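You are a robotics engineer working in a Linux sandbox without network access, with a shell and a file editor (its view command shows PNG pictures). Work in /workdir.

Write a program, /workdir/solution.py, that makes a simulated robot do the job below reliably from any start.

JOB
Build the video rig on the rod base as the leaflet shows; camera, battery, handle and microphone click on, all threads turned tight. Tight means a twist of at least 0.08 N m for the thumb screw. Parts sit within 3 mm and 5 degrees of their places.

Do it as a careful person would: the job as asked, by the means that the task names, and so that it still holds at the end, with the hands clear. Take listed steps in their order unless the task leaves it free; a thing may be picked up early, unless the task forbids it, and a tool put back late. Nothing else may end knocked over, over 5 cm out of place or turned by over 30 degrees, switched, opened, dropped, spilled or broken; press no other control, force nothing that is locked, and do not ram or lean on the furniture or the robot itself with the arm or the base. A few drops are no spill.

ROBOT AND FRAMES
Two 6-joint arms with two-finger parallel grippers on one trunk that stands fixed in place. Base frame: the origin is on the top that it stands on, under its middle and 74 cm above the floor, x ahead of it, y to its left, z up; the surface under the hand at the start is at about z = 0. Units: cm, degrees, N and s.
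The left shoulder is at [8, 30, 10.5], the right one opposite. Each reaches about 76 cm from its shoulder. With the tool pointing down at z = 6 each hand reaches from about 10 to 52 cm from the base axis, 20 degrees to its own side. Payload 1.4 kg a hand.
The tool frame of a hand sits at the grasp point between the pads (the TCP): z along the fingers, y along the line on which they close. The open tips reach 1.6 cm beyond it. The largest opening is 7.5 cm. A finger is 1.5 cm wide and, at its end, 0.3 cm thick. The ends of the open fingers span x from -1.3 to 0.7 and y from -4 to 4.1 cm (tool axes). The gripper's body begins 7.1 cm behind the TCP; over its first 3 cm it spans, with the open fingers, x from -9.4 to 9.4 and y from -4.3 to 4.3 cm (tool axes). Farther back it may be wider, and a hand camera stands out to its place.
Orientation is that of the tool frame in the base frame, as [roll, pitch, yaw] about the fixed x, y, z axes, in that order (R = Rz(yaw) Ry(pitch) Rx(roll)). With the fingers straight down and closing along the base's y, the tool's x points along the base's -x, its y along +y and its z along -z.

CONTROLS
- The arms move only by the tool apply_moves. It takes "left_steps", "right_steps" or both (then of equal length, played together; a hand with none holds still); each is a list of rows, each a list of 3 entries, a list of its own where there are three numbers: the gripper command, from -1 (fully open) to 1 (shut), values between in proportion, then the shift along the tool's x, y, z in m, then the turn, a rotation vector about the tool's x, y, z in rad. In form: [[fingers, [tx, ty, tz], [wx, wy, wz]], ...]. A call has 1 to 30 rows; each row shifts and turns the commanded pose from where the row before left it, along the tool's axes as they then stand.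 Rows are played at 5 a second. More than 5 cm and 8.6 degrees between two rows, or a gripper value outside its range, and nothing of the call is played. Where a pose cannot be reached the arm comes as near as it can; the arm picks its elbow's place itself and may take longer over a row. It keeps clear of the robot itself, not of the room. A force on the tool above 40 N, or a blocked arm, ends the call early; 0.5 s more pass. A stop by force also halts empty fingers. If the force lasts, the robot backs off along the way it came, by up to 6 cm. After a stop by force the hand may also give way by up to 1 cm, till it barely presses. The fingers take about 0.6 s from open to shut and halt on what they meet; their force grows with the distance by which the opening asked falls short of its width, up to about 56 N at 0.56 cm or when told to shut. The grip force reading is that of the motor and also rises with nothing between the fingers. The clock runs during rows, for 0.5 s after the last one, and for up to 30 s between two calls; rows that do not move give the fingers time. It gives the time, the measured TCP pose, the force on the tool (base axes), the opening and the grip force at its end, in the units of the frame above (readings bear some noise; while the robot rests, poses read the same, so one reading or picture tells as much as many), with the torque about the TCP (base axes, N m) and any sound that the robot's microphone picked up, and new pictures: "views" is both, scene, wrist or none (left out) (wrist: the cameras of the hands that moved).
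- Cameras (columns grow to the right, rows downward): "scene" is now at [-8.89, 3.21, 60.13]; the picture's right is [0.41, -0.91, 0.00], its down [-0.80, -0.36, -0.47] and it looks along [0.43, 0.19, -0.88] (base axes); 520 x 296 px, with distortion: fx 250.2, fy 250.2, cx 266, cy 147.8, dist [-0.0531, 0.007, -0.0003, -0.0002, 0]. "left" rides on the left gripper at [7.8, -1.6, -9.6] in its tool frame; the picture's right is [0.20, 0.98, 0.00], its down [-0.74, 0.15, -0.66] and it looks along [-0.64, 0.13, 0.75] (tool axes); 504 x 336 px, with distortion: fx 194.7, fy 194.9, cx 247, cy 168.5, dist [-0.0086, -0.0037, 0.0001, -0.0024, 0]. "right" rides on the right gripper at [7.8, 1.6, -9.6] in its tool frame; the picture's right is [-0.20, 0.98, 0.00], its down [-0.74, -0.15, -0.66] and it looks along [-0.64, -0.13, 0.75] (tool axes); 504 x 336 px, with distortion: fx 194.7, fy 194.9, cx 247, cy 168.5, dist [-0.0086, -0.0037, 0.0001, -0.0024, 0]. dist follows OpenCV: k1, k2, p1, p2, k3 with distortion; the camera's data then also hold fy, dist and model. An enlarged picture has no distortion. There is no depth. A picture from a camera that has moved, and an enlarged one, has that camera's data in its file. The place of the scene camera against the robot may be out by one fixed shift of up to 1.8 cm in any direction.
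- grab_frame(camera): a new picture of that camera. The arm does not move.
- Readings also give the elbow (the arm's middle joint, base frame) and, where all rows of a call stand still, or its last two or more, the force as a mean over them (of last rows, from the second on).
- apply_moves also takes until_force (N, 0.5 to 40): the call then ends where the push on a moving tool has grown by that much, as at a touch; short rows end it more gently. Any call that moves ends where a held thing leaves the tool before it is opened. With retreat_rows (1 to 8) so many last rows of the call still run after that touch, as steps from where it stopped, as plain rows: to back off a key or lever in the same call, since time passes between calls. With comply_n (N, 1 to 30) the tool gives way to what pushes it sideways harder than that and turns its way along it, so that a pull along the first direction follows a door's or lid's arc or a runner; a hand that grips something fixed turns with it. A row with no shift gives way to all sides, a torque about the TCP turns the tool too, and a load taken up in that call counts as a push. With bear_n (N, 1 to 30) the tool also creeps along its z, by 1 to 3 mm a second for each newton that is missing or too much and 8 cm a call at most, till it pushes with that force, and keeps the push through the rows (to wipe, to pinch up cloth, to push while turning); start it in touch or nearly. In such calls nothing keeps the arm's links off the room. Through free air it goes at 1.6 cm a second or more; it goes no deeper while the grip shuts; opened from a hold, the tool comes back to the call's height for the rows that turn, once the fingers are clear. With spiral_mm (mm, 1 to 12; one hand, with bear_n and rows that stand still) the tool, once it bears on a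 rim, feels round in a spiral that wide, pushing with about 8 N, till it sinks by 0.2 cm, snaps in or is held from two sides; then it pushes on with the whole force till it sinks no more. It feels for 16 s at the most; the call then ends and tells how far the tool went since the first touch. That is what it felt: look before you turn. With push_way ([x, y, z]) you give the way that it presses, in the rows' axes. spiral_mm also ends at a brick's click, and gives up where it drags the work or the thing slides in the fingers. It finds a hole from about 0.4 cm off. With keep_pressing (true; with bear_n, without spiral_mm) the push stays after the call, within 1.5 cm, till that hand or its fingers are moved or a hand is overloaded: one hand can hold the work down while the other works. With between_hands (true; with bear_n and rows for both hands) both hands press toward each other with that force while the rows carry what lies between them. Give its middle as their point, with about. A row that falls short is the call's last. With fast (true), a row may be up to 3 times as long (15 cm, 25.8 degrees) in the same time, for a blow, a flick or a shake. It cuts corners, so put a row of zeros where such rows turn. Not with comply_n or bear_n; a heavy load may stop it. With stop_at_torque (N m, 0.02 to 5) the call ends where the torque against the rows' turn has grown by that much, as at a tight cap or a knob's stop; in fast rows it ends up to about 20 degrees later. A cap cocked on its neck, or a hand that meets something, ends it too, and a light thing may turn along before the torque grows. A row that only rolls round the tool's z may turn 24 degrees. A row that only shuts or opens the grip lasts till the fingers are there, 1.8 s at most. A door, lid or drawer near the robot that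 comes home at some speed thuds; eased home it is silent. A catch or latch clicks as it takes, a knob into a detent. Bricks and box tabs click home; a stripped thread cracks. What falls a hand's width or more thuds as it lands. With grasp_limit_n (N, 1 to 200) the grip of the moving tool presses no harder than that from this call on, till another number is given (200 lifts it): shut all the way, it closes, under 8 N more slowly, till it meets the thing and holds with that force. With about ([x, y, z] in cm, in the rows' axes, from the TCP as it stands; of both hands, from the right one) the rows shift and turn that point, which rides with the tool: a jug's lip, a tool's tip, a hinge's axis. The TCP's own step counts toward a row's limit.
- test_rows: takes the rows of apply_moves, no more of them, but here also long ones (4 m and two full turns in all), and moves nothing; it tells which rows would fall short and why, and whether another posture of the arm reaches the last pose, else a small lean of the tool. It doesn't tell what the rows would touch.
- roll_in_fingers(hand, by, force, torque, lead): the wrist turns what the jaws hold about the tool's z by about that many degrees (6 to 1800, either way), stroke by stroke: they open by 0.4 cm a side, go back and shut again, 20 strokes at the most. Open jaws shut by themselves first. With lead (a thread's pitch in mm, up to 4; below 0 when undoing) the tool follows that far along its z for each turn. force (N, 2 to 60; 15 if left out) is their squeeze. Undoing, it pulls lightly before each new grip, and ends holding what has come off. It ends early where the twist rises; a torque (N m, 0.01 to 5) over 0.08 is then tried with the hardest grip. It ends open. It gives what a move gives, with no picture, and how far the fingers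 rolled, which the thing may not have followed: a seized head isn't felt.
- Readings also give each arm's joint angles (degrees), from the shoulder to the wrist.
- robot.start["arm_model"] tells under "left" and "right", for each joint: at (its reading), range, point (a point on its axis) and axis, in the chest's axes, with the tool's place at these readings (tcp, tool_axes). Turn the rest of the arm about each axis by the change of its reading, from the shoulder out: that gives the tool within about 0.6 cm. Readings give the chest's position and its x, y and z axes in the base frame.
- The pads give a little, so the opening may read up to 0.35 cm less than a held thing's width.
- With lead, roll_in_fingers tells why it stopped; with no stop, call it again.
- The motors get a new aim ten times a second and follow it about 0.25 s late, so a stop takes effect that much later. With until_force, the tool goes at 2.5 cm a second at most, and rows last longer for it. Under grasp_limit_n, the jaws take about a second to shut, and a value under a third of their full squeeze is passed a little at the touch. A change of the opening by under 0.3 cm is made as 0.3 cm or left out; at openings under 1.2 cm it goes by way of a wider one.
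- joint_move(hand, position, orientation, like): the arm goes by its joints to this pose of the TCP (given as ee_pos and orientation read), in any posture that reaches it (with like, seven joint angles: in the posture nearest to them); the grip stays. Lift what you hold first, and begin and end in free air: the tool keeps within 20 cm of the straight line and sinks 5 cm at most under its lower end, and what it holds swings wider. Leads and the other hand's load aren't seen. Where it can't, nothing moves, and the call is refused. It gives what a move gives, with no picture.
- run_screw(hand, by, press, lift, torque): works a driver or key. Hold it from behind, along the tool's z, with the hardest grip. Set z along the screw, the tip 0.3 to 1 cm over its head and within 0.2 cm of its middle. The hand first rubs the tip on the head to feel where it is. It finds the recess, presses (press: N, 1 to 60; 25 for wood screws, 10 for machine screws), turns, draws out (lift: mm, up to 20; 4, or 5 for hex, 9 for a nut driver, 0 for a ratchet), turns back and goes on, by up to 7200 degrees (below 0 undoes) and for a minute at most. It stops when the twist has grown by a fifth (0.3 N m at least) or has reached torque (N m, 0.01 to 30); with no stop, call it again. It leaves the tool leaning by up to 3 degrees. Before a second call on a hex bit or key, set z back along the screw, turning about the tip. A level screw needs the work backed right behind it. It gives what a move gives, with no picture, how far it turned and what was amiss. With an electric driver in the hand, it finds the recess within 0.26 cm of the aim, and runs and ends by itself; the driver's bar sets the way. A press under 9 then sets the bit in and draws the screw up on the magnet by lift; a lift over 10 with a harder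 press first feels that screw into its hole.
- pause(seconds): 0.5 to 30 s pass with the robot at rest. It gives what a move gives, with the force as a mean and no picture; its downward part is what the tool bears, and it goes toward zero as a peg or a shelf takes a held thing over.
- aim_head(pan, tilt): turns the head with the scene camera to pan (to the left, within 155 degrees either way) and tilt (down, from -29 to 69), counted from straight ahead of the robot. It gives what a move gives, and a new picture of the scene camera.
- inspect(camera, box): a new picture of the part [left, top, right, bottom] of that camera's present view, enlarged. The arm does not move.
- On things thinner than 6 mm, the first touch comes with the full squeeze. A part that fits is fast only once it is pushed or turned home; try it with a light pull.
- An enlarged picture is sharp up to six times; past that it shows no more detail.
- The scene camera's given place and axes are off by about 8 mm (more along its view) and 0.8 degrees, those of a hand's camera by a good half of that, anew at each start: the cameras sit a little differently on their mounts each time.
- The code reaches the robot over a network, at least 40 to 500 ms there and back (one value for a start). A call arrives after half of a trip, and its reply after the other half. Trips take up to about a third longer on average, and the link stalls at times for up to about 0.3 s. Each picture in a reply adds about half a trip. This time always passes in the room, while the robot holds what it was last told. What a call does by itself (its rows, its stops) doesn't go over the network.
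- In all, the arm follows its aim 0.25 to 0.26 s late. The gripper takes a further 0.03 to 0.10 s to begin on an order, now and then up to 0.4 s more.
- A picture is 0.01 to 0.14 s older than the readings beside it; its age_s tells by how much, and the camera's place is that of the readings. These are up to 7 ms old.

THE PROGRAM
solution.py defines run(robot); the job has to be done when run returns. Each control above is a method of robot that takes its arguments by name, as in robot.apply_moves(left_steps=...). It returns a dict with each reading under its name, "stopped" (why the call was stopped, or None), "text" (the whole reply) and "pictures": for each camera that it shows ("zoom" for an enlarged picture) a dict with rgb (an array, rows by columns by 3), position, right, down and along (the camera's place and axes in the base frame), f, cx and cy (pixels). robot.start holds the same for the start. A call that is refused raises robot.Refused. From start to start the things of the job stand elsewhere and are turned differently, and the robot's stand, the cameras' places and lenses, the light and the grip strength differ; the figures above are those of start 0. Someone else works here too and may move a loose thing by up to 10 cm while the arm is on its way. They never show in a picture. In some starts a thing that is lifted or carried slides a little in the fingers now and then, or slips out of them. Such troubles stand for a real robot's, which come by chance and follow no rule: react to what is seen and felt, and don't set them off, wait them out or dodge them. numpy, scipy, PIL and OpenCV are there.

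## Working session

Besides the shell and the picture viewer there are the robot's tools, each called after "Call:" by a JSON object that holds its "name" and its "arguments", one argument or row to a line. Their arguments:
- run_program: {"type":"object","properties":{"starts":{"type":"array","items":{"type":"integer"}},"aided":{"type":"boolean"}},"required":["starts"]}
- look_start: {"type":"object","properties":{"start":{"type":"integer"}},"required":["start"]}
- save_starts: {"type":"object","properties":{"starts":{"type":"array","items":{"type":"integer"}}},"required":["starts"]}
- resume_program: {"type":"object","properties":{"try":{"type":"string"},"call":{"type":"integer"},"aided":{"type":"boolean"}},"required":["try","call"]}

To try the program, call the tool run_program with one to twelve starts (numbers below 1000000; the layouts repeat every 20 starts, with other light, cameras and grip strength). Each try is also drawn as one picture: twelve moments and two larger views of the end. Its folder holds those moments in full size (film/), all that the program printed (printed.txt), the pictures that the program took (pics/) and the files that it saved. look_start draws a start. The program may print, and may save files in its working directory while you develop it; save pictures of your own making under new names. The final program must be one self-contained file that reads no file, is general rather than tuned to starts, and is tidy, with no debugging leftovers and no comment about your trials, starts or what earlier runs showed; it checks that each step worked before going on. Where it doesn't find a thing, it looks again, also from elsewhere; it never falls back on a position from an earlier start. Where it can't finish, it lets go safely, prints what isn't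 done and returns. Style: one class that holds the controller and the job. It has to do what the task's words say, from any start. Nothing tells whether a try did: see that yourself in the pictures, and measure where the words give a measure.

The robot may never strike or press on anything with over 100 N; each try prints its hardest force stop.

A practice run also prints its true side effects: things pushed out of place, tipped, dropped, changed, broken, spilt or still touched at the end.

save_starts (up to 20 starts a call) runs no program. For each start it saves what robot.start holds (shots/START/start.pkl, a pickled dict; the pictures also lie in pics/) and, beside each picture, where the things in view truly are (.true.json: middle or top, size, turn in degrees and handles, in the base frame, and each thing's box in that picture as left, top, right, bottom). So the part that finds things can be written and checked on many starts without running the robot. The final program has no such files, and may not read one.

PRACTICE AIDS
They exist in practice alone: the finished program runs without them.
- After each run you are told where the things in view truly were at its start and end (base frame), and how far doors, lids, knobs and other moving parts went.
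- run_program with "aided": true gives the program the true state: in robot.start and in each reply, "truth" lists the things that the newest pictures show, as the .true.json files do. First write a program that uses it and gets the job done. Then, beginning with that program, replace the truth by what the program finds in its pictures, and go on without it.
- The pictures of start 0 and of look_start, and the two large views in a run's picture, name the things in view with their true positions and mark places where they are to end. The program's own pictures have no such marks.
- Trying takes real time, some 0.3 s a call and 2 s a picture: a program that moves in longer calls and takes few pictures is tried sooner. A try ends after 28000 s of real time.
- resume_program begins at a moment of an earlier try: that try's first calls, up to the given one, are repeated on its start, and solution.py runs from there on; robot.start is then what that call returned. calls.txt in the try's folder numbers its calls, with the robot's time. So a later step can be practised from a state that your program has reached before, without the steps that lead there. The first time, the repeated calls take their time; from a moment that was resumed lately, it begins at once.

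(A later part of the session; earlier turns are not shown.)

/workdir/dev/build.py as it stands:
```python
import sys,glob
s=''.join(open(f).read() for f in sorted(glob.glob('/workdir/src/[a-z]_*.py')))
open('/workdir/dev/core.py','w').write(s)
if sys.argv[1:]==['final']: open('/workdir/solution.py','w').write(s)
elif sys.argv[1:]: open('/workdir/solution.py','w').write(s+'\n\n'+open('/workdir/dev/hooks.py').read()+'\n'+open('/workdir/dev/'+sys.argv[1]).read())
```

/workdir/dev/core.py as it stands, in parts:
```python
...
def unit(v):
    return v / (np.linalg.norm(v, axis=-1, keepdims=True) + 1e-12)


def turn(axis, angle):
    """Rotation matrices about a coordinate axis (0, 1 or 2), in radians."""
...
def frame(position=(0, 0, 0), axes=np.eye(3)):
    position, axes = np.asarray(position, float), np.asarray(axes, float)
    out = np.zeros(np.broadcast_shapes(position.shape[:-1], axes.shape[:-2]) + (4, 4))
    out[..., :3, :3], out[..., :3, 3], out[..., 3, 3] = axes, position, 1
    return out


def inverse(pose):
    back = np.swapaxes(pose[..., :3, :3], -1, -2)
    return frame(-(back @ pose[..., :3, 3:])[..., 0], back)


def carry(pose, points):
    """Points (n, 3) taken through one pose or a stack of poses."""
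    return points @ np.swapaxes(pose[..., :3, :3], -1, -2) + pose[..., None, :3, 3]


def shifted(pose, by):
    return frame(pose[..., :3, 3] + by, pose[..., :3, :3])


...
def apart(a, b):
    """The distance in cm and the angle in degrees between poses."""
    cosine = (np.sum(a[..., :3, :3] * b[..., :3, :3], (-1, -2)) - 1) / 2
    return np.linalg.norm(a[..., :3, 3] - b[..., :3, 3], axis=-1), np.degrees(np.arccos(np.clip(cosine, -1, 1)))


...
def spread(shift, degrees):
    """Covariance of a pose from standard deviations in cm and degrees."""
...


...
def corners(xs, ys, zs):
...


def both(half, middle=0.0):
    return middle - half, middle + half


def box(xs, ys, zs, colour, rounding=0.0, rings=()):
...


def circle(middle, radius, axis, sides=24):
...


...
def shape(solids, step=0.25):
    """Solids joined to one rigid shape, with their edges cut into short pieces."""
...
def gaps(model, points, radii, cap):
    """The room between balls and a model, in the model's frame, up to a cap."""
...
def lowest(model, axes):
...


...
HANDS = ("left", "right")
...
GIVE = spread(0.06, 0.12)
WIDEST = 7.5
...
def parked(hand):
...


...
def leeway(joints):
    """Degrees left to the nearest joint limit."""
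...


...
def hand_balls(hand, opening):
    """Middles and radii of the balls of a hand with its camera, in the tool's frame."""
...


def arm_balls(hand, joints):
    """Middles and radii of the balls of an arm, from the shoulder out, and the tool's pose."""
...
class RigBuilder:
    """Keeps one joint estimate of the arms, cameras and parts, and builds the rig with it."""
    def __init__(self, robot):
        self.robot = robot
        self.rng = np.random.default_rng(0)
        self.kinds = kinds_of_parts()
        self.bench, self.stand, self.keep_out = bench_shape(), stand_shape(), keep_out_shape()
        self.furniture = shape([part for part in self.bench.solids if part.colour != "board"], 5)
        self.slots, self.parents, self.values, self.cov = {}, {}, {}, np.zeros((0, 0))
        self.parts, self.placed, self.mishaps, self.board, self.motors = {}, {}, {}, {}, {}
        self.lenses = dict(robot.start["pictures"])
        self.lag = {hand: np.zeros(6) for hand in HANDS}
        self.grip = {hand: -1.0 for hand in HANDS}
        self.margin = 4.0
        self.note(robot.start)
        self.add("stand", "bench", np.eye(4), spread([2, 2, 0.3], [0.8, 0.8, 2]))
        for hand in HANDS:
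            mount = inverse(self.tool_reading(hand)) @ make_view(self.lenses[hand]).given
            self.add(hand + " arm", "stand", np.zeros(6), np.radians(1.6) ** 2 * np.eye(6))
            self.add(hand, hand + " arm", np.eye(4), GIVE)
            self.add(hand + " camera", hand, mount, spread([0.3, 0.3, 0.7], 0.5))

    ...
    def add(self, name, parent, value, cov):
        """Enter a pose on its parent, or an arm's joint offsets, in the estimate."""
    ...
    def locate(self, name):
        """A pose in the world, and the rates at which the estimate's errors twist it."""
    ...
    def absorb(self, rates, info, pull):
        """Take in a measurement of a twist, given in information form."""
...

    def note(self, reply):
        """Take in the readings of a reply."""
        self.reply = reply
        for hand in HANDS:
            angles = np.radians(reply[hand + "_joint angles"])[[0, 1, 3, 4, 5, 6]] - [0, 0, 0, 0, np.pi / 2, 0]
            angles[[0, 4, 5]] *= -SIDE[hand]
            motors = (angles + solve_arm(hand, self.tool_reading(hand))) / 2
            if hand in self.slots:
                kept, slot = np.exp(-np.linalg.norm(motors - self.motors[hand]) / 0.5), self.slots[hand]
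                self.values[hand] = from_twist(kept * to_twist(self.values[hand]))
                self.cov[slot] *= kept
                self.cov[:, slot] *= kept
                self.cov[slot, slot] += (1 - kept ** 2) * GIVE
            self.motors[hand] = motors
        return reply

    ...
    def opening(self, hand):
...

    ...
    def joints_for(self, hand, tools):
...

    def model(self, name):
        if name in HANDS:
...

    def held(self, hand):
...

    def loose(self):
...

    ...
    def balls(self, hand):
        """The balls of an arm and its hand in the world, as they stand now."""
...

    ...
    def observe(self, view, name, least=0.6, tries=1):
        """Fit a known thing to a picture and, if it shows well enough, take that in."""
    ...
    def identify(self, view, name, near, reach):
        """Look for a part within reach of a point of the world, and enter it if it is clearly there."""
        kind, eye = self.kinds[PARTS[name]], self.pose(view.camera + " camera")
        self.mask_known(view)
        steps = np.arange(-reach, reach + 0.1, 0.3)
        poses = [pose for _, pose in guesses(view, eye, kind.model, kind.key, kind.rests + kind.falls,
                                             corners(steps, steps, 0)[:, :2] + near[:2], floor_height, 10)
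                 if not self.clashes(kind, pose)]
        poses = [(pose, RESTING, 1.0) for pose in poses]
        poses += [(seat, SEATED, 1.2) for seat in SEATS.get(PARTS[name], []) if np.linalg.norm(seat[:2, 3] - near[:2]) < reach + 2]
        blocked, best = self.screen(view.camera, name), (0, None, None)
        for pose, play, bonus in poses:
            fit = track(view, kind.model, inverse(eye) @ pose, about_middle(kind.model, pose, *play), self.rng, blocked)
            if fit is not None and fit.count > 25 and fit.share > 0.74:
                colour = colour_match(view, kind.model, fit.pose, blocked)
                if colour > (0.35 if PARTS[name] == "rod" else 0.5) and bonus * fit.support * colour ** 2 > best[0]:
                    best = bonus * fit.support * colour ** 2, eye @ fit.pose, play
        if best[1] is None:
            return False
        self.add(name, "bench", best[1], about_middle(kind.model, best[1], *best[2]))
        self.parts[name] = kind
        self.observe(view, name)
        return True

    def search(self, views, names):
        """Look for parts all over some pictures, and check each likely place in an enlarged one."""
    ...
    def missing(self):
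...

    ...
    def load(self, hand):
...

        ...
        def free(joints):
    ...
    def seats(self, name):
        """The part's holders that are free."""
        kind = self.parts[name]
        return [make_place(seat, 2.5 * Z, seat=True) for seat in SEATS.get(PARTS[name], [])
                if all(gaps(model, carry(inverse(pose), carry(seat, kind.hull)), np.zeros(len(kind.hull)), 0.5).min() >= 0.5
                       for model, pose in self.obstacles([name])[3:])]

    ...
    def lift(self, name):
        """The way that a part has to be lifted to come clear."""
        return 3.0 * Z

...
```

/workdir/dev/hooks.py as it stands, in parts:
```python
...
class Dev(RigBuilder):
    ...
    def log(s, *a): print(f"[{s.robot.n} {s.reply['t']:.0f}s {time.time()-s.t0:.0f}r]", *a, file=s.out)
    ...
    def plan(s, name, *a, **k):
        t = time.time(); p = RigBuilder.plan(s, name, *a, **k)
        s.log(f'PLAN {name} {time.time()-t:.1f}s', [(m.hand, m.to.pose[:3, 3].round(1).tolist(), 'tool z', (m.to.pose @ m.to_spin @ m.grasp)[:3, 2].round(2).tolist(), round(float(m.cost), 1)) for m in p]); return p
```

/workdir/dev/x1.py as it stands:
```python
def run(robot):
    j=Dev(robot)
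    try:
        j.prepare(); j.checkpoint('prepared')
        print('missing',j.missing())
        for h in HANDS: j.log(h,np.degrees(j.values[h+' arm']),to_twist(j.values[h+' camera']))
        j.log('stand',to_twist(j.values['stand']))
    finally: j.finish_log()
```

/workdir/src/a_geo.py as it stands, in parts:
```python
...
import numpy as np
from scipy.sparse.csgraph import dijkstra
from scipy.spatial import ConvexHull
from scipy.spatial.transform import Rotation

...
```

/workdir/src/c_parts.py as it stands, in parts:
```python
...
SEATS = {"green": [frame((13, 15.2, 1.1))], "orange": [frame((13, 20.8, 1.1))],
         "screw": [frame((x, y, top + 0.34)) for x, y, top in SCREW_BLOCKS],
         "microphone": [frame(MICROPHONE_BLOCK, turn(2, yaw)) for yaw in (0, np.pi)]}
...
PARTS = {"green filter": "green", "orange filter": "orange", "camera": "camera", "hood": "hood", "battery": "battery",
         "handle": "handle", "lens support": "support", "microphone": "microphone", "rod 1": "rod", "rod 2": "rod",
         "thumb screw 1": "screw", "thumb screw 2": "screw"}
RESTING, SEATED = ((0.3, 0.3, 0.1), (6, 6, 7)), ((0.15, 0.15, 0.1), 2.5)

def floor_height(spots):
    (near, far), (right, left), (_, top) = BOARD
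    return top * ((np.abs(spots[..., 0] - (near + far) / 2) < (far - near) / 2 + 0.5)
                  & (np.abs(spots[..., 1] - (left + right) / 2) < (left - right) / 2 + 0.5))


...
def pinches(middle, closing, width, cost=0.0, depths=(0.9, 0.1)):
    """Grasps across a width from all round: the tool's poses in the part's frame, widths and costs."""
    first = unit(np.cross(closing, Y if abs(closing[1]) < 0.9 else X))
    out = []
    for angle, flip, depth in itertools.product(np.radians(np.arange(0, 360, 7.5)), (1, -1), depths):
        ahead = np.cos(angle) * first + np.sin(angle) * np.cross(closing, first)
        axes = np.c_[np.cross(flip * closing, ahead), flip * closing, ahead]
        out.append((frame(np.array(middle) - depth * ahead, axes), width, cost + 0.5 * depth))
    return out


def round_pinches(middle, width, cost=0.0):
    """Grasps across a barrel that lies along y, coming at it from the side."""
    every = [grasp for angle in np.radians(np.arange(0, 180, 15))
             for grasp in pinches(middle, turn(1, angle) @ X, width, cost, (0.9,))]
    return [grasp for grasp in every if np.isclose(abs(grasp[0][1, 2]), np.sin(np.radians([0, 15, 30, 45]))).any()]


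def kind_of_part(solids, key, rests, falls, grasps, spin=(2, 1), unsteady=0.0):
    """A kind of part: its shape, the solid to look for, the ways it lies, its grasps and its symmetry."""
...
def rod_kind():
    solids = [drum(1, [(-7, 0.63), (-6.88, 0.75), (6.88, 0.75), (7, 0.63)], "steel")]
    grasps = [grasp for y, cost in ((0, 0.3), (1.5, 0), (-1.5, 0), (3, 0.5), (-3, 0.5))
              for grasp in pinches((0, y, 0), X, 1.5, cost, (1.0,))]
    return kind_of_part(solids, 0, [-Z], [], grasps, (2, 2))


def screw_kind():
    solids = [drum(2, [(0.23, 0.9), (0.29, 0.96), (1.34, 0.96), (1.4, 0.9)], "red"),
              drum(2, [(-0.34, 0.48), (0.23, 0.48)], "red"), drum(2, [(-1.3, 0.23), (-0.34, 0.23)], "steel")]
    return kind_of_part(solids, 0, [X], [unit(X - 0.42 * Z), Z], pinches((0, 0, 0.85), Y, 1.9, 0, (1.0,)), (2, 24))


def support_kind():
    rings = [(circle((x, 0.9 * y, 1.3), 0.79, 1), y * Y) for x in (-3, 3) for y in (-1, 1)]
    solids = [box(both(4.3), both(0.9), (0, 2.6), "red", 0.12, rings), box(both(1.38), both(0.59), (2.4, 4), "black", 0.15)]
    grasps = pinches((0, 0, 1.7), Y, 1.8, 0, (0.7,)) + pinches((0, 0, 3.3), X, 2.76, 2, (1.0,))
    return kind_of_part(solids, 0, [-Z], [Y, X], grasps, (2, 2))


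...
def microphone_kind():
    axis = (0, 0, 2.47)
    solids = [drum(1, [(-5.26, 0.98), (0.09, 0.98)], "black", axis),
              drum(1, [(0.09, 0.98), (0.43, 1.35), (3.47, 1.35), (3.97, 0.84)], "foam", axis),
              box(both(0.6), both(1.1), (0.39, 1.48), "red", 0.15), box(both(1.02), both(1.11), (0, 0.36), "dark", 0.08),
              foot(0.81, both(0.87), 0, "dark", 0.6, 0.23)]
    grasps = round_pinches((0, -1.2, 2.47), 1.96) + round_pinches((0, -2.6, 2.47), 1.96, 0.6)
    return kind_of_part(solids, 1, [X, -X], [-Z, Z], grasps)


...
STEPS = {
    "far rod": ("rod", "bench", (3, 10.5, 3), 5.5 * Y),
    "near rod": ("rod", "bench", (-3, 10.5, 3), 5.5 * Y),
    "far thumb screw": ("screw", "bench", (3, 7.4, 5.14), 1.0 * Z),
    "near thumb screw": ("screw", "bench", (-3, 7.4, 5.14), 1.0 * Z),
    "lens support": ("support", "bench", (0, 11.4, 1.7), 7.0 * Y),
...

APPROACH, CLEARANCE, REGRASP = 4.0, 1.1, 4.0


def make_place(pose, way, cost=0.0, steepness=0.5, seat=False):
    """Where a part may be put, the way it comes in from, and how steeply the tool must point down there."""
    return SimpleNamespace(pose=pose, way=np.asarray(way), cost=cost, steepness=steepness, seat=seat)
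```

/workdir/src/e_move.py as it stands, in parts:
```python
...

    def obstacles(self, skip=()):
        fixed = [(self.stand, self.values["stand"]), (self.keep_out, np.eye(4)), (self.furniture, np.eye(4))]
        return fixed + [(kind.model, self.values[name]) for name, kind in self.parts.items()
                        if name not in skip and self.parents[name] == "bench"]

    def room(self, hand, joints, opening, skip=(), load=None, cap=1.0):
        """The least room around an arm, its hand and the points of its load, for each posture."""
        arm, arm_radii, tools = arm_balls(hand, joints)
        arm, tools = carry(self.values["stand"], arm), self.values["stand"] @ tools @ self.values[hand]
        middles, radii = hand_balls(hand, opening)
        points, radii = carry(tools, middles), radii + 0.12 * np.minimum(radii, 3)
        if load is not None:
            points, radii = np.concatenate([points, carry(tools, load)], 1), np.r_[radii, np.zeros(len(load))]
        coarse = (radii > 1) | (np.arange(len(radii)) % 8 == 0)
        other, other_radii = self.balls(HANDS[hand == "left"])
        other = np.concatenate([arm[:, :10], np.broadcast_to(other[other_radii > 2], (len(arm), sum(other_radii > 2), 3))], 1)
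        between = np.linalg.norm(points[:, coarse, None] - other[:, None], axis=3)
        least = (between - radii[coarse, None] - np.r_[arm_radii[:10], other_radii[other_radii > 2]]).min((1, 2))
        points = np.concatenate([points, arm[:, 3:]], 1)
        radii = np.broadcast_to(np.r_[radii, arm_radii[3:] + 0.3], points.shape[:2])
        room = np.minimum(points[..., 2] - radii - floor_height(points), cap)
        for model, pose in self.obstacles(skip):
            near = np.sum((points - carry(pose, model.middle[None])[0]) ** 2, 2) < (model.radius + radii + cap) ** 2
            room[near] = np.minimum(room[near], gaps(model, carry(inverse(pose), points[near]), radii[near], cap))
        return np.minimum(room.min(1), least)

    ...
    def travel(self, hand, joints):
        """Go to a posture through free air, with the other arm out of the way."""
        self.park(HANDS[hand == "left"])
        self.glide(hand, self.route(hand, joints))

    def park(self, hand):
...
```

```bash
cd /workdir; cat > src/f_plan.py <<'E'

    # ------------------------------------------------------------ planning

    def price(self, kind, place, grasps):
        """What each hand, spin and grasp costs at a place, going by the arms' reach and the room over the table."""
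        tools = place.pose @ kind.spins[:, None] @ grasps.poses
        place.reach, place.room = np.full((2, 2) + tools.shape[:2], np.inf)
        place.checked = False
        for side, hand in enumerate(HANDS):
            spins, which = np.nonzero(tools[..., 2, 2] < place.steepness)
            left = np.full(len(spins), np.inf)
            for back, way in ((0, 0), (APPROACH, 0), (0, 1)):
                at = shifted(tools[spins, which] @ frame(-back * Z), way * place.way)
                left = np.minimum(left, leeway(self.joints_for(hand, at)))
                spins, which, left = spins[left > 0], which[left > 0], left[left > 0]
            middles, radii = hand_balls(hand, np.minimum(grasps.widths[which] + CLEARANCE, WIDEST))
            points = carry(tools[spins, which], middles)
            place.room[side, spins, which] = np.min(points[..., 2] - radii - floor_height(points), 1, initial=0.5)
            place.reach[side, spins, which] = 3 / (left + 3) + 0.5 * (1 + tools[spins, which, 2, 2]) + place.cost

    def check_room(self, name, place, grasps, skip):
        """Measure how close the arm comes to all other things at a place."""
        place.checked = True
        for side, hand in enumerate(HANDS):
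            spins, which = np.nonzero(np.isfinite(place_costs(place)[side]))
            for first in range(0, len(spins), 60):
                some = spins[first:first + 60], which[first:first + 60]
                tools, widths = place.pose @ self.parts[name].spins[some[0]] @ grasps.poses[some[1]], grasps.widths[some[1]]
                poses = [tools @ frame(-back * APPROACH * Z) for back in (0, 0.4, 1)]
                poses += [shifted(tools, share * place.way) for share in (0.5, 1)]
                openings = np.concatenate(3 * [np.minimum(widths + CLEARANCE, WIDEST)] + 2 * [widths])
                room = self.room(hand, self.joints_for(hand, np.vstack(poses)), openings, [name, *skip], None, 0.5)
                place.room[side][some] = room.reshape(5, -1).min(0)

    def crowding(self, kind, pose, obstacles, cap):
        """The room between a part at a pose and each obstacle, up to a cap."""
        points = carry(pose, kind.hull)
        return np.array([gaps(model, carry(inverse(at), points), np.zeros(len(points)), cap).min()
                         if np.linalg.norm(carry(at, model.middle[None]) - points[0]) < model.radius + 2 * kind.model.radius + cap
                         else cap for model, at in obstacles])

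    def free_places(self, name, final=False):
        """Places on the board and the table, away from the rig, where a part could be set down."""
        kind, obstacles = self.parts[name], self.obstacles([name]) + [(self.building_room, np.eye(4))]
        spots = corners(np.arange(-17, 19, 1.5), np.arange(-33, 47, 1.5), 0)
        radius = min(kind.model.radius, 4.5)
        spots = spots[np.ptp(floor_height(spots[:, None] + circle((0, 0, 0), 0.8 * radius, 2, 12)), axis=1) == 0]
        room = np.min([gaps(model, carry(inverse(pose), spots + 1.5 * Z), np.zeros(len(spots)), 12) for model, pose in obstacles], 0)
        if final:
            room[np.linalg.norm(spots - self.pose(name)[:3, 3], axis=1) < 8] = 0
        places = []
        while room.max() > radius + 1 and len(places) < 300:
            spot = spots[room.argmax()]
            room[np.linalg.norm(spots - spot, axis=1) < 8] = 0
            for down, yaw in itertools.product(kind.rests, np.radians(np.arange(0, 360, 30))):
                axes = turn(2, yaw) @ Rotation.align_vectors([-Z], [down])[0].as_matrix()
                position = (spot - axes @ kind.model.middle) * [1, 1, 0] + (floor_height(spot) - lowest(kind.model, axes)) * Z
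                if self.crowding(kind, frame(position, axes), obstacles, 1.5).min() >= 1.5:
                    places.append(make_place(frame(position, axes), 3 * Z, final, kind.unsteady * (down @ Z < -0.9)))
        return places

    def seats(self, name):
        """The part's holders that are free."""
        return [make_place(seat, 2.5 * Z, seat=True) for seat in SEATS.get(PARTS[name], [])
                if self.crowding(self.parts[name], seat, self.obstacles([name])[3:], 0.5).min(initial=1) >= 0.5]

    def plan(self, name, goals, skip=()):
        """The cheapest moves that bring a part to one of its goals, setting it down on the way where needed."""
        kind, holder = self.parts[name], self.parents[name]
        grasps = SimpleNamespace(poses=kind.grasps, widths=kind.widths, costs=kind.costs + self.mishaps.get(name, 0))
        if holder in HANDS:
            grasps = SimpleNamespace(poses=np.vstack([kind.grasps, inverse(self.values[name])[None]]),
                                     widths=np.r_[kind.widths, self.opening(holder)], costs=np.r_[grasps.costs, 0])
        start = make_place(self.pose(name), self.lift(name))
        self.price(kind, start, grasps)
        if holder in HANDS:
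            start.reach[:], start.room[:], start.checked = np.inf, 0.5, True
            start.reach[HANDS.index(holder), 0, -1] = 0
        places, best = [start], None
        for more in (lambda: goals + self.seats(name), lambda: self.free_places(name)):
            for place in more():
                self.price(kind, place, grasps)
                places.append(place)
            best = self.cheapest(name, places, grasps, skip)
            if best and sum(move.cost for move in best) < REGRASP * (len(best) + 1.8) or np.isinf(place_costs(start)).all():
                break
        return best

    def cheapest(self, name, places, grasps, skip):
        """The best chain of moves from the first place to a final one; room is checked only where it leads."""
        spins, final = self.parts[name].spins, np.flatnonzero([place.final for place in places])
        costs = np.array([place_costs(place).min(1).ravel() for place in places])
        while len(final):
            total, stages = np.r_[0, np.full(len(places) - 1, np.inf)], []
            for _ in range(4):
                holding = total[:, None] + costs
                arriving = holding.min(0) + np.tile(grasps.costs, 2) + REGRASP + costs
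                total = arriving.min(1)
                stages.append((total, arriving.argmin(1), holding.argmin(0)))
            count = int(np.argmin([total[final].min() for total, _, _ in stages]))
            end = final[stages[count][0][final].argmin()]
            if np.isinf(stages[count][0][end]):
                break
            moves, used = [], {0}
            for _, holds, origins in stages[count::-1]:
                hold, origin = holds[end], origins[holds[end]]
                side, which = divmod(hold, len(grasps.poses))
                moves.insert(0, SimpleNamespace(
                    hand=HANDS[side], which=which, grasp=grasps.poses[which], width=grasps.widths[which], to=places[end],
                    spin=spins[place_costs(places[origin])[side, :, which].argmin()],
                    to_spin=spins[place_costs(places[end])[side, :, which].argmin()],
                    cost=costs[origin, hold] + costs[end, hold] + grasps.costs[which] + REGRASP))
                used.add(end)
                end = origin
            unchecked = [index for index in used if not places[index].checked]
            if not unchecked:
                return moves
            for index in unchecked:
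                self.check_room(name, places[index], grasps, skip)
                costs[index] = place_costs(places[index]).min(1).ravel()
        return None

    def lift(self, name):
        """The way that a part has to be lifted to come clear."""
        return 3.0 * Z

    def in_the_way(self, name, goal):
        """The loose parts that a part would run into on its way to a goal."""
        others = [other for other in self.loose() if other != name]
        room = [self.crowding(self.parts[name], shifted(goal.pose, share * goal.way),
                              [(self.model(other), self.values[other]) for other in others], 1.0) for share in (0, 0.5, 1.1)]
        return [other for other, least in zip(others, np.min(room, 0)) if least < 0.6]

    def neighbours(self, name, goal):
        """The loose parts that are near a part or its goal, the nearest first."""
        others = [other for other in self.loose() if other != name]
        room = np.min([self.crowding(self.parts[name], pose, [(self.model(other), self.values[other]) for other in others], 10)
                       for pose in (self.pose(name), goal.pose, shifted(goal.pose, goal.way))], 0)
        return [others[index] for index in np.argsort(room) if room[index] < 10]
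E
python3 - <<'E'
p='/workdir/src/c_parts.py';s=open(p).read()
s=s[:s.index("def make_place")]+'''def make_place(pose, way, final=False, cost=0.0, steepness=0.5, seat=False):
    """Where a part may be put, the way it comes in from, and how steeply the tool must point down there."""
    return SimpleNamespace(pose=pose, way=np.asarray(way), final=final, cost=cost, steepness=steepness, seat=seat)


def place_costs(place):
    return np.where(place.room > 0.02, place.reach + 0.2 / place.room.clip(0.02, 0.5) - 0.4, np.inf)
'''
s=s.replace('''def round_pinches(middle, width, cost=0.0):''','''def round_pinches(middle, width, cost=0.0, depths=(0.9,)):''')
s=s.replace("width, cost, (0.9,))]\n    return [grasp for grasp in every","width, cost, depths)]\n    return [grasp for grasp in every")
s=s.replace('''cost + 0.5 * depth))''','''cost + 0.5 * depth + 4 * max(0, depth - 1)))''')
s=s.replace("pinches((0, y, 0), X, 1.5, cost, (1.0,))]","pinches((0, y, 0), X, 1.5, cost, (1.0, 1.2))]")
s=s.replace("pinches((0, 0, 0.85), Y, 1.9, 0, (1.0,))","pinches((0, 0, 0.85), Y, 1.9, 0, (1.0, 1.25))")
s=s.replace("pinches((0, 0, 1.7), Y, 1.8, 0, (0.7,))","pinches((0, 0, 1.7), Y, 1.8, 0, (0.7, 1.1))")
s=s.replace('''    grasps = round_pinches((0, -1.2, 2.47), 1.96) + round_pinches((0, -2.6, 2.47), 1.96, 0.6)
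''','''    grasps = [grasp for y, width, cost in ((-1.2, 1.96, 0), (-2.1, 1.96, 0.3), (-3.1, 1.96, 0.7), (-4.1, 1.96, 1.5), (2.2, 2.7, 2))
              for grasp in round_pinches((0, y, 2.47), width, cost, (0.9, 1.2))]
''')
open(p,'w').write(s)
p='/workdir/src/d_belief.py';s=open(p).read()
s=s.replace('''        self.slots, self.parents,''','''        self.building_room = shape([box(both(7), (-12, 27), (0, 20), "white")], 5)
        self.slots, self.parents,''')
s=s.replace('''    def note(self, reply):''','''    def ground(self, name):
        """Take in that a loose part neither floats nor sinks into what it lies on."""
        solids = self.model(name).solids
        points = np.vstack([part.points for part in solids])
        rounding = np.concatenate([np.full(len(part.points), part.rounding) for part in solids])
        for highest in (0.4, -0.02, -0.02, -0.02):
            pose, rates = self.locate(name)
            at = carry(pose, points)
            room = at[:, 2] - rounding - floor_height(at, -0.4)
            if room.min() > highest or room.min() < -0.6 or gaps(self.furniture, at, rounding, 0.3).min() < min(room.min(), 0.3):
                break
            rise = np.r_[pose[2, :3], np.cross(points[room.argmin()], pose[2, :3])]
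            self.absorb(rates, np.outer(rise, rise) / 0.03 ** 2, -rise * room.min() / 0.03 ** 2)

    def note(self, reply):''')
s=s.replace('''        self.observe(view, name)
        return True''','''        self.observe(view, name)
        if best[2] is RESTING:
            self.ground(name)
        return True''')
open(p,'w').write(s)
p='/workdir/src/c_parts.py';s=open(p).read()
s=s.replace("def floor_height(spots):","def floor_height(spots, rim=0.3):").replace("(far - near) / 2 + 0.5)","(far - near) / 2 + rim)").replace("(left - right) / 2 + 0.5))","(left - right) / 2 + rim))")
open(p,'w').write(s)
p='/workdir/dev/hooks.py';s=open(p).read()
s=s.replace("round(float(m.cost), 1)) for m in p])","round(float(m.cost), 1)) for m in p or []])")
open(p,'w').write(s)
E
python3 dev/build.py x1.py; cd dev; cat > t16.py <<'E'
# offline planner test: parts from the scene datasets
from core import *
import os,pickle,time,glob,sys
np.set_printoptions(suppress=True,linewidth=170,precision=2)
db=pickle.load(open('db.pkl','rb'))
class Fake:
    def __init__(s,n): s.start=pickle.load(open(f'/workdir/shots/{n}/start.pkl','rb'))
KN={'mic':'microphone','slide':'orange'}
def show(p): return ' '.join(f"{m.hand[0]}{'' if m.to.final else 'S' if m.to.seat else 'T'}{int(np.degrees(np.arccos(-(m.to.pose@m.to_spin@m.grasp)[2,2])))}:{m.cost-REGRASP:.1f}" for m in p)
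def whole(j):
    out=[]
    for step,(k,carrier,at,way) in STEPS.items():
        ns=[n for n in j.loose() if PARTS[n]==k]
        if not ns: continue
        G=j.pose(carrier)@frame(at);n=min(ns,key=lambda n:apart(j.pose(n),G)[0])
        goal=make_place(G,way+unit(way),True,steepness=-.999 if k=='screw' else .5);t=time.time();txt=''
        if os.environ.get('K',k)==k:
          away=j.in_the_way(n,goal)
          if not away and not j.plan(n,[goal]): away=[o for o in j.neighbours(n,goal)[:3] if j.plan(n,[goal],[o])][:1]
          for o in away:
            p=j.plan(o,j.free_places(o,True));txt+=f'(away {o} {show(p) if p else "FAIL"})'
            if p: j.values[o]=p[-1].to.pose
          t=time.time();p=j.plan(n,[goal])
          if p: txt+=show(p)
          else:
            K=j.parts[n];g=SimpleNamespace(poses=K.grasps,widths=K.widths,costs=K.costs);txt+=f'FAIL at {j.pose(n)[:3,3].round(1)}'
            for pl in [make_place(j.pose(n),j.lift(n)),goal]+j.seats(n):
                j.price(K,pl,g);a=np.isfinite(place_costs(pl)).sum((1,2));j.check_room(n,pl,g,());txt+=f' {a}>{np.isfinite(place_costs(pl)).sum((1,2))}'
          out.append(f'{k[:4]} {txt}'+(f' [{time.time()-t:.0f}s]' if time.time()-t>3 else ''))
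        j.values[n]=G;j.placed[step]=n
    print(' | '.join(out),flush=True)
if __name__=='__main__':
  for sid in sorted({d['id'] for d in db}):
    ds=[d for d in db if d['id']==sid]
    if sys.argv[1:] and sid[9:] not in sys.argv[1:]: continue
    j=RigBuilder(Fake(3));j.joints=lambda h:parked(h);j.values['stand']=frame(-ds[0]['b'])
    for d in ds:
        k=KN.get(d['kind'],d['kind'])
        if k=='orange': continue
        n=[n for n in j.missing() if PARTS[n]==k][0];j.add(n,'bench',d['pose'],spread(.1,1));j.parts[n]=j.kinds[k];j.ground(n)
    for k in ('green','orange'): j.add(k+' filter','bench',SEATS[k][0],GIVE);j.parts[k+' filter']=j.kinds[k]
    print('==',sid,ds[0]['b'],j.missing(),end=' ');whole(j)
E
(timeout 560 python3 t16.py 0 2 1 3 > /tmp/a.txt 2>&1 &) ; timeout 560 python3 t16.py 4 5 6 8 9 2>&1; sleep 5; cat /tmp/a.txt
```

```text
== 019_start4 [30.  2.  0.] [] rod l7:2.3 | rod l7:1.4 | scre rT0:1.5 rS52:2.5 l0:1.0 [6s] | scre lT7:3.2 rS52:3.1 l0:1.0 [5s] | supp l0:2.3 | came lT21:3.1 lT61:2.6 l37:0.6 | hood lT22:0.7 l7:1.1 | gree l30:0.9 | oran l30:4.6 | batt r82:4.1 | hand rT15:2.9 r90:2.9 [4s] | micr FAIL at [19.8  2.7  1.8] [106  63]>[80 57] [200 221]>[195 213] [166 396]>[ 75 276] [208 334]>[ 98 198] [4s]
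== 019_start5 [30. 12.  0.] [] rod l0:1.6 | rod (away lens support l22:1.0)l7:2.3 | scre FAIL at [ 9.3 -3.3  1.7] [48 28]>[36 16] [64  0]>[64  0] [542 118]>[372  58] [564  62]>[164   8] [12s] | scre FAIL at [18.1  9.   1.9] [86  0]>[14  0] [64  0]>[64  0] [542 118]>[364  58] [564  62]>[164   8] [9s] | supp l15:0.7 | came lT64:3.4 r30:0.6 | hood l7:0.9 | gree l30:0.8 | oran l15:3.9 | batt lT45:0.5 r60:0.5 [3s] | hand r37:0.4 | micr FAIL at [11.7  4.   1.9] [149  39]>[24  3] [221 197]>[221 183] [261 266]>[133 169] [322 228]>[166 118] [4s]
== 019_start6 [30. -8.  0.] [] rod l7:2.2 | rod (away lens support l15:0.5)l7:2.1 | scre rT0:2.9 rT0:1.2 rS52:3.4 r0:1.2 [6s] | scre rT21:5.3 rS52:3.4 r0:1.1 [6s] | supp l15:0.7 | came FAIL at [ -2.7 -23.4   3.6] [ 4 22]>[0 0] [40 40]>[12 11] | hood l30:0.5 | gree l30:1.0 | oran r45:1.9 | batt rT0:0.4 r45:0.6 [4s] | hand rT0:2.2 r90:2.8 | micr rS64:6.1 rS0:1.2 r33:0.8 [4s]
== 019_start8 [30. -8.  0.] [] rod (away lens support l15:0.6)lT0:2.1 l7:2.0 [8s] | rod l7:2.1 | scre rT15:1.6 rS52:2.5 r0:1.7 [8s] | scre rT0:1.2 rS52:2.5 r0:1.5 [5s] | supp l15:0.7 | came rT60:2.6 r22:0.3 | hood lT22:0.5 r37:0.5 | gree l30:1.0 | oran r45:1.9 | batt rT30:0.5 r60:0.7 [4s] | hand r30:0.6 | micr FAIL at [13.2 -0.8  2.1] [18 71]>[ 0 20] [184 261]>[173 259] [ 89 444]>[ 24 329] [119 407]>[ 37 263] [7s]
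== 019_start9 [30. -8.  0.] [] rod l7:1.9 | rod l7:2.7 | scre rT22:1.9 rS52:2.5 r0:1.2 [6s] | scre lT0:1.3 rT0:1.2 rS52:2.5 r0:1.1 [11s] | supp l0:1.0 | came lT64:2.6 l22:0.3 | hood lT22:0.5 r37:0.5 | gree l30:1.0 | oran r45:1.9 | batt rT37:0.4 r67:0.8 [6s] | hand rT15:2.2 l90:2.9 [5s] | micr r33:0.9
== 017_start0 [25.  7.  0.] [] rod l0:3.0 | rod l7:2.2 | scre FAIL at [20.4 12.1  1.8] [108   2]>[74  0] [64  0]>[64  0] [560 260]>[382 184] [592 174]>[360 116] [13s] | scre FAIL at [10.2 24.7  1.8] [58  0]>[0 0] [68  0]>[68  0] [560 260]>[374 174] [592 174]>[360 116] [6s] | supp lT30:2.1 l7:0.8 | came lT60:2.7 l30:0.5 | hood l22:0.5 | gree l30:0.9 | oran l30:4.7 | batt r75:1.2 | hand rT15:2.3 r90:3.0 | micr FAIL at [  9.9 -11.9   1.8] [80 70]>[36 49] [201 207]>[163 155] [229 337]>[123 237] [251 275]>[136 166] [4s]
== 018_start2 [30.  7.  0.] [] rod l0:2.0 | rod l7:1.5 | scre FAIL at [ 7.  18.9  1.7] [116   4]>[20  0] [68  0]>[68  0] [472 200]>[314 132] [542 108]>[328  66] [9s] | scre FAIL at [20.8 -2.8  1.7] [28 18]>[16  8] [64  0]>[64  0] [472 200]>[306 122] [542 108]>[328  66] [9s] | supp l7:0.8 | came rT60:2.6 r30:0.4 | hood l22:0.4 | gree l30:0.8 | oran l30:4.6 | batt FAIL at [ 22.3 -25.9   2.4] [0 0]>[0 0] [176 184]>[46 88] | hand r90:2.8 | micr FAIL at [ 18.3 -11.5   2.4] [13 37]>[ 9 28] [203 218]>[203 206] [218 340]>[109 234] [247 280]>[116 159] [3s]
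== 019_start1 [30.  7.  0.] [] rod l0:2.1 | rod (away lens support l7:0.6)l7:1.5 | scre lT30:3.0 rS52:2.5 l0:1.0 [5s] | scre rT22:2.9 rT0:1.2 rS52:2.5 l0:1.0 [9s] | supp l15:0.7 | came lT60:2.5 l30:0.7 | hood lT15:0.6 l7:1.0 | gree l30:0.8 | oran l30:4.6 | batt rT15:0.5 r60:0.6 [4s] | hand r37:0.5 | micr FAIL at [11.  -3.2  1.8] [57 56]>[3 5] [203 218]>[203 206] [218 340]>[109 234] [247 280]>[116 159] [4s]
== 019_start3 [30. -8.  0.] [] rod (away lens support l15:0.5)l7:2.0 | rod l7:2.1 | scre rT37:2.2 rT15:1.5 rS52:2.5 r0:1.7 [9s] | scre lT0:1.7 rT7:1.7 rS52:2.5 r0:1.5 [10s] | supp l15:0.7 | came rT75:3.9 r45:0.5 | hood l30:0.5 | gree l30:1.0 | oran r45:1.9 | batt r60:0.6 | hand rT7:2.3 r90:2.8 [3s] | micr rS69:4.7 rS0:1.2 r33:0.8
```

```bash
cd /workdir; python3 - <<'E'
p='/workdir/src/f_plan.py';s=open(p).read()
a=s.index("    def plan(self, name, goals, skip=()):");b=s.index("    def lift(self, name):")
s=s[:a]+'''    def plan(self, name, goals, skip=()):
        """The cheapest moves that bring a part to one of its goals, with a new grasp on the way where needed."""
        kind, holder = self.parts[name], self.parents[name]
        grasps = SimpleNamespace(poses=kind.grasps, widths=kind.widths, costs=kind.costs + self.mishaps.get(name, 0), pairs={})
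        if holder in HANDS:
            grasps.poses = np.vstack([kind.grasps, inverse(self.values[name])[None]])
            grasps.widths, grasps.costs = np.r_[kind.widths, self.opening(holder)], np.r_[grasps.costs, 9]
        start = make_place(self.pose(name), self.lift(name))
        self.price(kind, start, grasps)
        if holder in HANDS:
            start.reach[:], start.room[:], start.checked = np.inf, 0.5, True
            start.reach[HANDS.index(holder), 0, -1] = -9
        places, best = [start], None
        for more in (lambda: goals + self.seats(name), lambda: self.free_places(name)):
            for place in more():
                self.price(kind, place, grasps)
                places.append(place)
            best = self.cheapest(name, places, grasps, skip)
            if best and best[-1].total < REGRASP * (min(len(best), 2) + 2) or np.isinf(place_costs(start)).all():
                break
        return best

    def cheapest(self, name, places, grasps, skip):
        """The best chain of moves from the first place to a final one; room is checked only where it leads.

        The graph's nodes are the places and then the holds: each grasp in the left hand, then in the right.
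        """
        spins, count, size = self.parts[name].spins, len(places), len(grasps.poses)
        final = np.flatnonzero([place.final for place in places])
        costs = np.array([place_costs(place).min(1).ravel() for place in places])
        taking = np.tile(grasps.costs, 2) + REGRASP
        while len(final):
            at, hold = np.nonzero(np.isfinite(costs))
            back = at > 0
            graph = csr_matrix((np.r_[costs[at, hold] + taking[hold], costs[at, hold][back]],
                                (np.r_[at, count + hold[back]], np.r_[count + hold, at[back]])), (count + 2 * size,) * 2)
            so_far, before = dijkstra(graph, indices=0, return_predecessors=True)
            to_go, after, _ = dijkstra(graph.T, indices=final, return_predecessors=True, min_only=True)
            passing = self.best_handover(name, grasps, so_far[count:], (to_go[count:] + taking), to_go[0])
            if passing is None and np.isinf(to_go[0]):
                break
            chain = [0] if passing is None else [count + passing.giving, count + passing.taking]
            while before[chain[0]] >= 0:
                chain.insert(0, before[chain[0]])
            while after[chain[-1]] >= 0:
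                chain.append(after[chain[-1]])
            unchecked = [node for node in chain if node < count and not places[node].checked]
            for node in unchecked:
                self.check_room(name, places[node], grasps, skip)
                costs[node] = place_costs(places[node]).min(1).ravel()
            if unchecked:
                continue
            moves = []
            for origin, hold, end in zip(chain, chain[1:], chain[2:]):
                if hold >= count:
                    side, which = divmod(hold - count, size)
                    spin = [spins[place_costs(places[node])[side, :, which].argmin()] if node < count else passing.spin
                            for node in (origin, end)]
                    moves.append(SimpleNamespace(hand=HANDS[side], which=which, grasp=spin[0] @ grasps.poses[which],
                                                 width=grasps.widths[which], to=places[end] if end < count else None,
                                                 turn=spin[1] @ inverse(spin[0]), total=passing.total if passing else to_go[0]))
            return moves
        return None

    def best_handover(self, name, grasps, so_far, to_go, bound):
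        """The cheapest way to pass a part from hand to hand, if it beats a bound."""
        spins, size = self.parts[name].spins, len(grasps.poses)
        spins = spins[::max(1, len(spins) // 8)]
        offers = []
        for side in (0, 1):
            gives, takes = (first * size + np.argsort(costs[first * size:][:size])[:120]
                            for first, costs in ((side, so_far), (1 - side, to_go)))
            give, take, spin = (grid.ravel() for grid in np.meshgrid(gives, takes, np.arange(len(spins))))
            facing_each_other = np.einsum("ni,nij,nj->n", grasps.poses[give % size, :3, 2], spins[spin, :3, :3],
                                          grasps.poses[take % size, :3, 2])
            least = so_far[give] + to_go[take] + HANDOVER + 1.5 * (facing_each_other + 0.5).clip(0)
            offers.append(np.c_[least, give, take, spin][(facing_each_other < 0.5) & (least < bound)])
        offers, best = np.vstack(offers), None
        for least, *key in offers[np.argsort(offers[:, 0])[:6000]]:
            if least > bound - 0.3:
                break
            give, take, spin = key = tuple(map(int, key))
            giver, a, b = HANDS[give // size], grasps.poses[give % size], spins[spin] @ grasps.poses[take % size]
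            if key not in grasps.pairs:
                grasps.pairs[key] = [room_between(giver, a, grasps.widths[give % size], b, grasps.widths[take % size]), None]
            room = grasps.pairs[key][0]
            total = least + 0.5 / min(room, 0.8) - 0.625 if room > 0.15 else np.inf
            if total < bound and grasps.pairs[key][1] is None:
                grasps.pairs[key][1] = self.meeting(name, giver, a, b) is not None
            if total < bound and grasps.pairs[key][1]:
                bound, best = total, SimpleNamespace(giving=give, taking=take, spin=spins[spin], total=total)
        return best

    def meeting(self, name, giver, giving, taking):
        """The giver's posture in which the other hand best comes at a part, given both grasps."""
        kind, hands = self.parts[name], (giver, HANDS[giver == "left"])
        rng = np.random.default_rng(0)
        axes = Rotation.random(8000, rng).as_matrix()
        middles = carry(self.values["stand"], rng.uniform((17, -18, 12), (45, 18, 32), (len(axes), 3)))
        poses = frame(middles - axes @ kind.model.middle, axes)
        left = np.full(len(poses), np.inf)
        for hand, grasp, back in [(hand, grasp, back) for back in (0, APPROACH) for hand, grasp in zip(hands, (giving, taking))]:
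            left = np.minimum(left, leeway(self.joints_for(hand, poses @ grasp @ frame(-back * Z))))
            poses, left = poses[left > 3], left[left > 3]
        costs = 20 / (left + 5) + 0.04 * carry(poses, kind.model.middle[None])[:, 0, 2]
        for pose in poses[np.argsort(costs)[:25]]:
            joints = [self.joints_for(hand, pose @ grasp @ frame(-np.outer((0, APPROACH), Z))) for hand, grasp in zip(hands, (giving, taking))]
            (first, first_radii, _), (second, second_radii, _) = map(arm_balls, hands, joints)
            between = np.linalg.norm(first[0][:, None] - second[0], axis=2) - first_radii[:, None] - second_radii
            if between.min() > 2 and all(self.room(hand, at, WIDEST, [name], carry(inverse(grasp), kind.hull), 2.0, False).min() >= 2
                                         for hand, at, grasp in zip(hands, joints, (giving, taking))):
                return joints[0][0]
        return None

'''+s[b:]
s=s.replace("[name, *skip], None, 0.5)","[name, *skip], None, 0.5, False)")
open(p,'w').write(s)

p='/workdir/src/e_move.py';s=open(p).read()
a=s.index("    def obstacles(");b=s.index("        points = np.concatenate([points, arm[:, 3:]], 1)")
s=s[:a]+'''    def obstacles(self, skip=()):
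        fixed = [(self.stand, self.values["stand"]), (self.keep_out, np.eye(4)), (self.furniture, np.eye(4))]
        return fixed + [(kind.model, self.pose(name)) for name, kind in self.parts.items() if name not in skip]

    def room(self, hand, joints, opening, skip=(), load=None, cap=1.0, other_arm=True):
        """The least room around an arm, its hand and the points of its load, for each posture."""
        arm, arm_radii, tools = arm_balls(hand, joints)
        arm, tools = carry(self.values["stand"], arm), self.values["stand"] @ tools @ self.values[hand]
        middles, radii = hand_balls(hand, opening)
        points, radii = carry(tools, middles), radii + 0.12 * np.minimum(radii, 3)
        if load is not None:
            points, radii = np.concatenate([points, carry(tools, load)], 1), np.r_[radii, np.zeros(len(load))]
        coarse = (radii > 1) | (np.arange(len(radii)) % 8 == 0)
        between = np.linalg.norm(points[:, coarse, None] - arm[:, None, :10], axis=3)
        least = (between - radii[coarse, None] - arm_radii[:10]).min((1, 2))
'''+s[b:]
s=s.replace('''        for model, pose in self.obstacles(skip):
            near = np.sum''','''        if other_arm:
            others, other_radii = self.balls(HANDS[hand == "left"])
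            near = cdist(points.reshape(-1, 3), others[other_radii > 3]).min(1).reshape(room.shape) < 20
            room[near] = np.minimum(room[near], (cdist(points[near], others) - other_radii).min(1) - radii[near])
        for model, pose in self.obstacles([*skip, self.held(hand)] if other_arm else skip):
            near = np.sum''')
s=s.replace('''        self.park(HANDS[hand == "left"])
''','''        if self.held(HANDS[hand == "left"]) is None:
            self.park(HANDS[hand == "left"])
''')
open(p,'w').write(s)

p='/workdir/src/a_geo.py';s=open(p).read()
s=s.replace("from scipy.sparse.csgraph","from scipy.sparse import csr_matrix\nfrom scipy.sparse.csgraph").replace("from scipy.spatial.transform","from scipy.spatial.distance import cdist\nfrom scipy.spatial.transform")
open(p,'w').write(s)

p='/workdir/src/c_parts.py';s=open(p).read()
s=s.replace("APPROACH, CLEARANCE, REGRASP = 4.0, 1.1, 4.0","APPROACH, CLEARANCE, REGRASP, HANDOVER = 4.0, 1.1, 4.0, 0.5")
s+='''

def room_between(giver, giving, giving_width, taking, taking_width):
    """The room between two open hands on one part, also as they back away from it."""
    (first, radii), (second, _) = (hand_balls(hand, min(width + CLEARANCE, WIDEST)) for hand, width in
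                                   ((giver, giving_width), (HANDS[giver == "left"], taking_width)))
    radii, least = 1.1 * radii, np.inf
    for first_back, second_back in ((0, 0), (1.5, 0), (0, 1.5)):
        between = cdist(carry(giving, first - first_back * Z), carry(taking, second - second_back * Z))
        least = min(least, (between - radii - radii[:, None]).min())
        if least < 0:
            break
    return least
'''
s=s.replace('''    return kind_of_part(solids, 0, [X], [unit(X - 0.42 * Z), Z], pinches((0, 0, 0.85), Y, 1.9, 0, (1.0, 1.25)), (2, 24))''','''    grasps = pinches((0, 0, 0.85), Y, 1.9, 0, (1.0, 1.25))
    grasps += [grasp for grasp in pinches((0, 0, -1.12), Y, 0.46, 0.5, (1.1, 1.25)) if abs(grasp[0][2, 2]) < 0.4]
    return kind_of_part(solids, 0, [X], [unit(X - 0.42 * Z), Z], grasps, (2, 24))''')
open(p,'w').write(s)

p='/workdir/dev/hooks.py';s=open(p).read()
a=s.index("        s.log(f'PLAN")
s=s[:a]+'''        s.log(f'PLAN {name} {time.time()-t:.1f}s', show_plan(s, name, p)); return p
def show_plan(j, name, p):
    if not p: return 'FAIL'
    lean = lambda T: int(np.degrees(np.arccos(-T[2, 2])))
    return f'{lean(j.pose(name) @ p[0].grasp)}>' + ' '.join(m.hand[0] + ('H' if m.to is None else ('' if m.to.final else 'S' if m.to.seat else 'T') + str(lean(m.to.pose @ m.turn @ m.grasp))) for m in p) + f':{p[0].total-REGRASP*len(p):.1f}'
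'''
open(p,'w').write(s)
s=open('/workdir/dev/t16.py').read()
a=s.index("def show(p)");b=s.index("def whole")
s=s[:a]+"exec(open('hooks.py').read())\n"+s[b:]
s=s.replace('{show(p) if p else "FAIL"}','{show_plan(j,o,p)}').replace("txt+=show(p)","txt+=show_plan(j,n,p)")
open('/workdir/dev/t16.py','w').write(s)
E
python3 dev/build.py x1.py; cd dev; (timeout 560 python3 t16.py 0 2 1 3 > /tmp/a.txt 2>&1 &) ; timeout 560 python3 t16.py 4 5 6 8 9 2>&1; sleep 5; cat /tmp/a.txt
```

```text
== 019_start4 [30.  2.  0.] [] rod 7>l7:2.3 | rod 6>l7:1.4 | scre 18>rH l0:4.0 | scre 18>lH rS45 l0:5.2 [5s] | supp 0>l0:2.3 | came 30>lH r15:3.7 | hood 21>lT22 l7:1.8 | gree 30>l30:0.9 | oran 30>l30:4.6 | batt 8>r82:4.1 | hand 11>rH l37:5.2 | micr 45>rH l52:3.2
== 019_start5 [30. 12.  0.] [] rod 5>l0:1.6 | rod (away lens support 22>l22:1.0)7>l7:2.3 | scre 16>rH l0:5.2 | scre 12>lH rS37 l0:4.0 [5s] | supp 15>l15:0.7 | came 16>lH r52:4.7 | hood 7>l7:0.9 | gree 30>l30:0.8 | oran 15>l15:3.9 | batt 37>rH l30:2.6 | hand 37>r37:0.4 | micr 15>lH r41:4.4
== 019_start6 [30. -8.  0.] [] rod 9>l7:2.2 | rod (away lens support 15>l15:0.5)7>l7:2.1 | scre 26>rH l0:4.4 | scre 26>rH l0:4.3 | supp 15>l15:0.7 | came FAIL at [ -2.7 -23.4   3.6] [ 4 22]>[0 0] [40 40]>[12 11] | hood 28>l30:0.5 | gree 30>l30:1.0 | oran 45>r45:1.9 | batt 1>rH l30:3.5 | hand 44>rH l45:3.2 | micr 6>rH l75:5.5
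== 019_start8 [30. -8.  0.] [] rod (away lens support 14>l15:0.6)0>lT0 l7:4.1 [6s] | rod 7>l7:2.1 | scre 13>lH r0:3.9 | scre 12>rH l0:4.0 | supp 15>l15:0.7 | came 21>rH l22:3.6 | hood 23>lT22 r37:1.0 | gree 30>l30:1.0 | oran 45>r45:1.9 | batt 21>rH l22:3.6 | hand 30>r30:0.6 | micr 11>rH l46:4.7
== 019_start9 [30. -8.  0.] [] rod 7>l7:1.9 | rod 8>l7:2.7 | scre 29>lH r0:4.5 | scre 22>lH r0:3.5 | supp 3>l0:1.0 | came 16>rH l22:3.9 | hood 22>lT22 r37:1.0 | gree 30>l30:1.0 | oran 45>r45:1.9 | batt 30>rH l30:3.4 | hand 43>rH l45:3.0 | micr 40>r33:0.9
== 017_start0 [25.  7.  0.] [] rod 10>l0:3.0 | rod 7>l7:2.2 | scre 28>lH rS22 l0:3.5 | scre 25>lH rS30 l0:4.6 [5s] | supp 27>lT30 l7:2.9 | came 31>rH l7:3.5 | hood 22>l22:0.5 | gree 30>l30:0.9 | oran 30>l30:4.7 | batt 15>r75:1.2 | hand 43>rH l45:3.0 | micr 24>rH l33:4.8
== 018_start2 [30.  7.  0.] [] rod 0>l0:2.0 | rod 6>l7:1.5 | scre 14>lH rS37 l0:4.9 [5s] | scre 27>lH rS45 l0:4.8 [6s] | supp 7>l7:0.8 | came 44>lH r52:3.0 | hood 23>l22:0.4 | gree 30>l30:0.8 | oran 30>l30:4.6 | batt FAIL at [ 22.3 -25.9   2.4] [0 0]>[0 0] [176 184]>[46 88] | hand 27>r90:2.8 | micr 37>lH r41:4.4
== 019_start1 [30.  7.  0.] [] rod 3>l0:2.1 | rod (away lens support 7>l7:0.6)6>l7:1.5 | scre 6>lH rS37 l0:4.2 [4s] | scre 20>rH l0:4.2 | supp 15>l15:0.7 | came 33>rH l7:3.0 | hood 13>lT15 l7:1.7 | gree 30>l30:0.8 | oran 30>l30:4.6 | batt 35>rH l30:2.6 | hand 37>r37:0.5 | micr 23>lH r41:4.8
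== 019_start3 [30. -8.  0.] [] rod (away lens support 15>l15:0.5)7>l7:2.0 | rod 7>l7:2.1 | scre 41>lH r0:4.6 | scre 13>lH r0:3.6 | supp 15>l15:0.7 | came 32>rH l22:3.1 | hood 29>l30:0.5 | gree 30>l30:1.0 | oran 45>r45:1.9 | batt 31>r60:0.6 | hand 44>rH l45:3.1 | micr 22>rH l60:4.3
```

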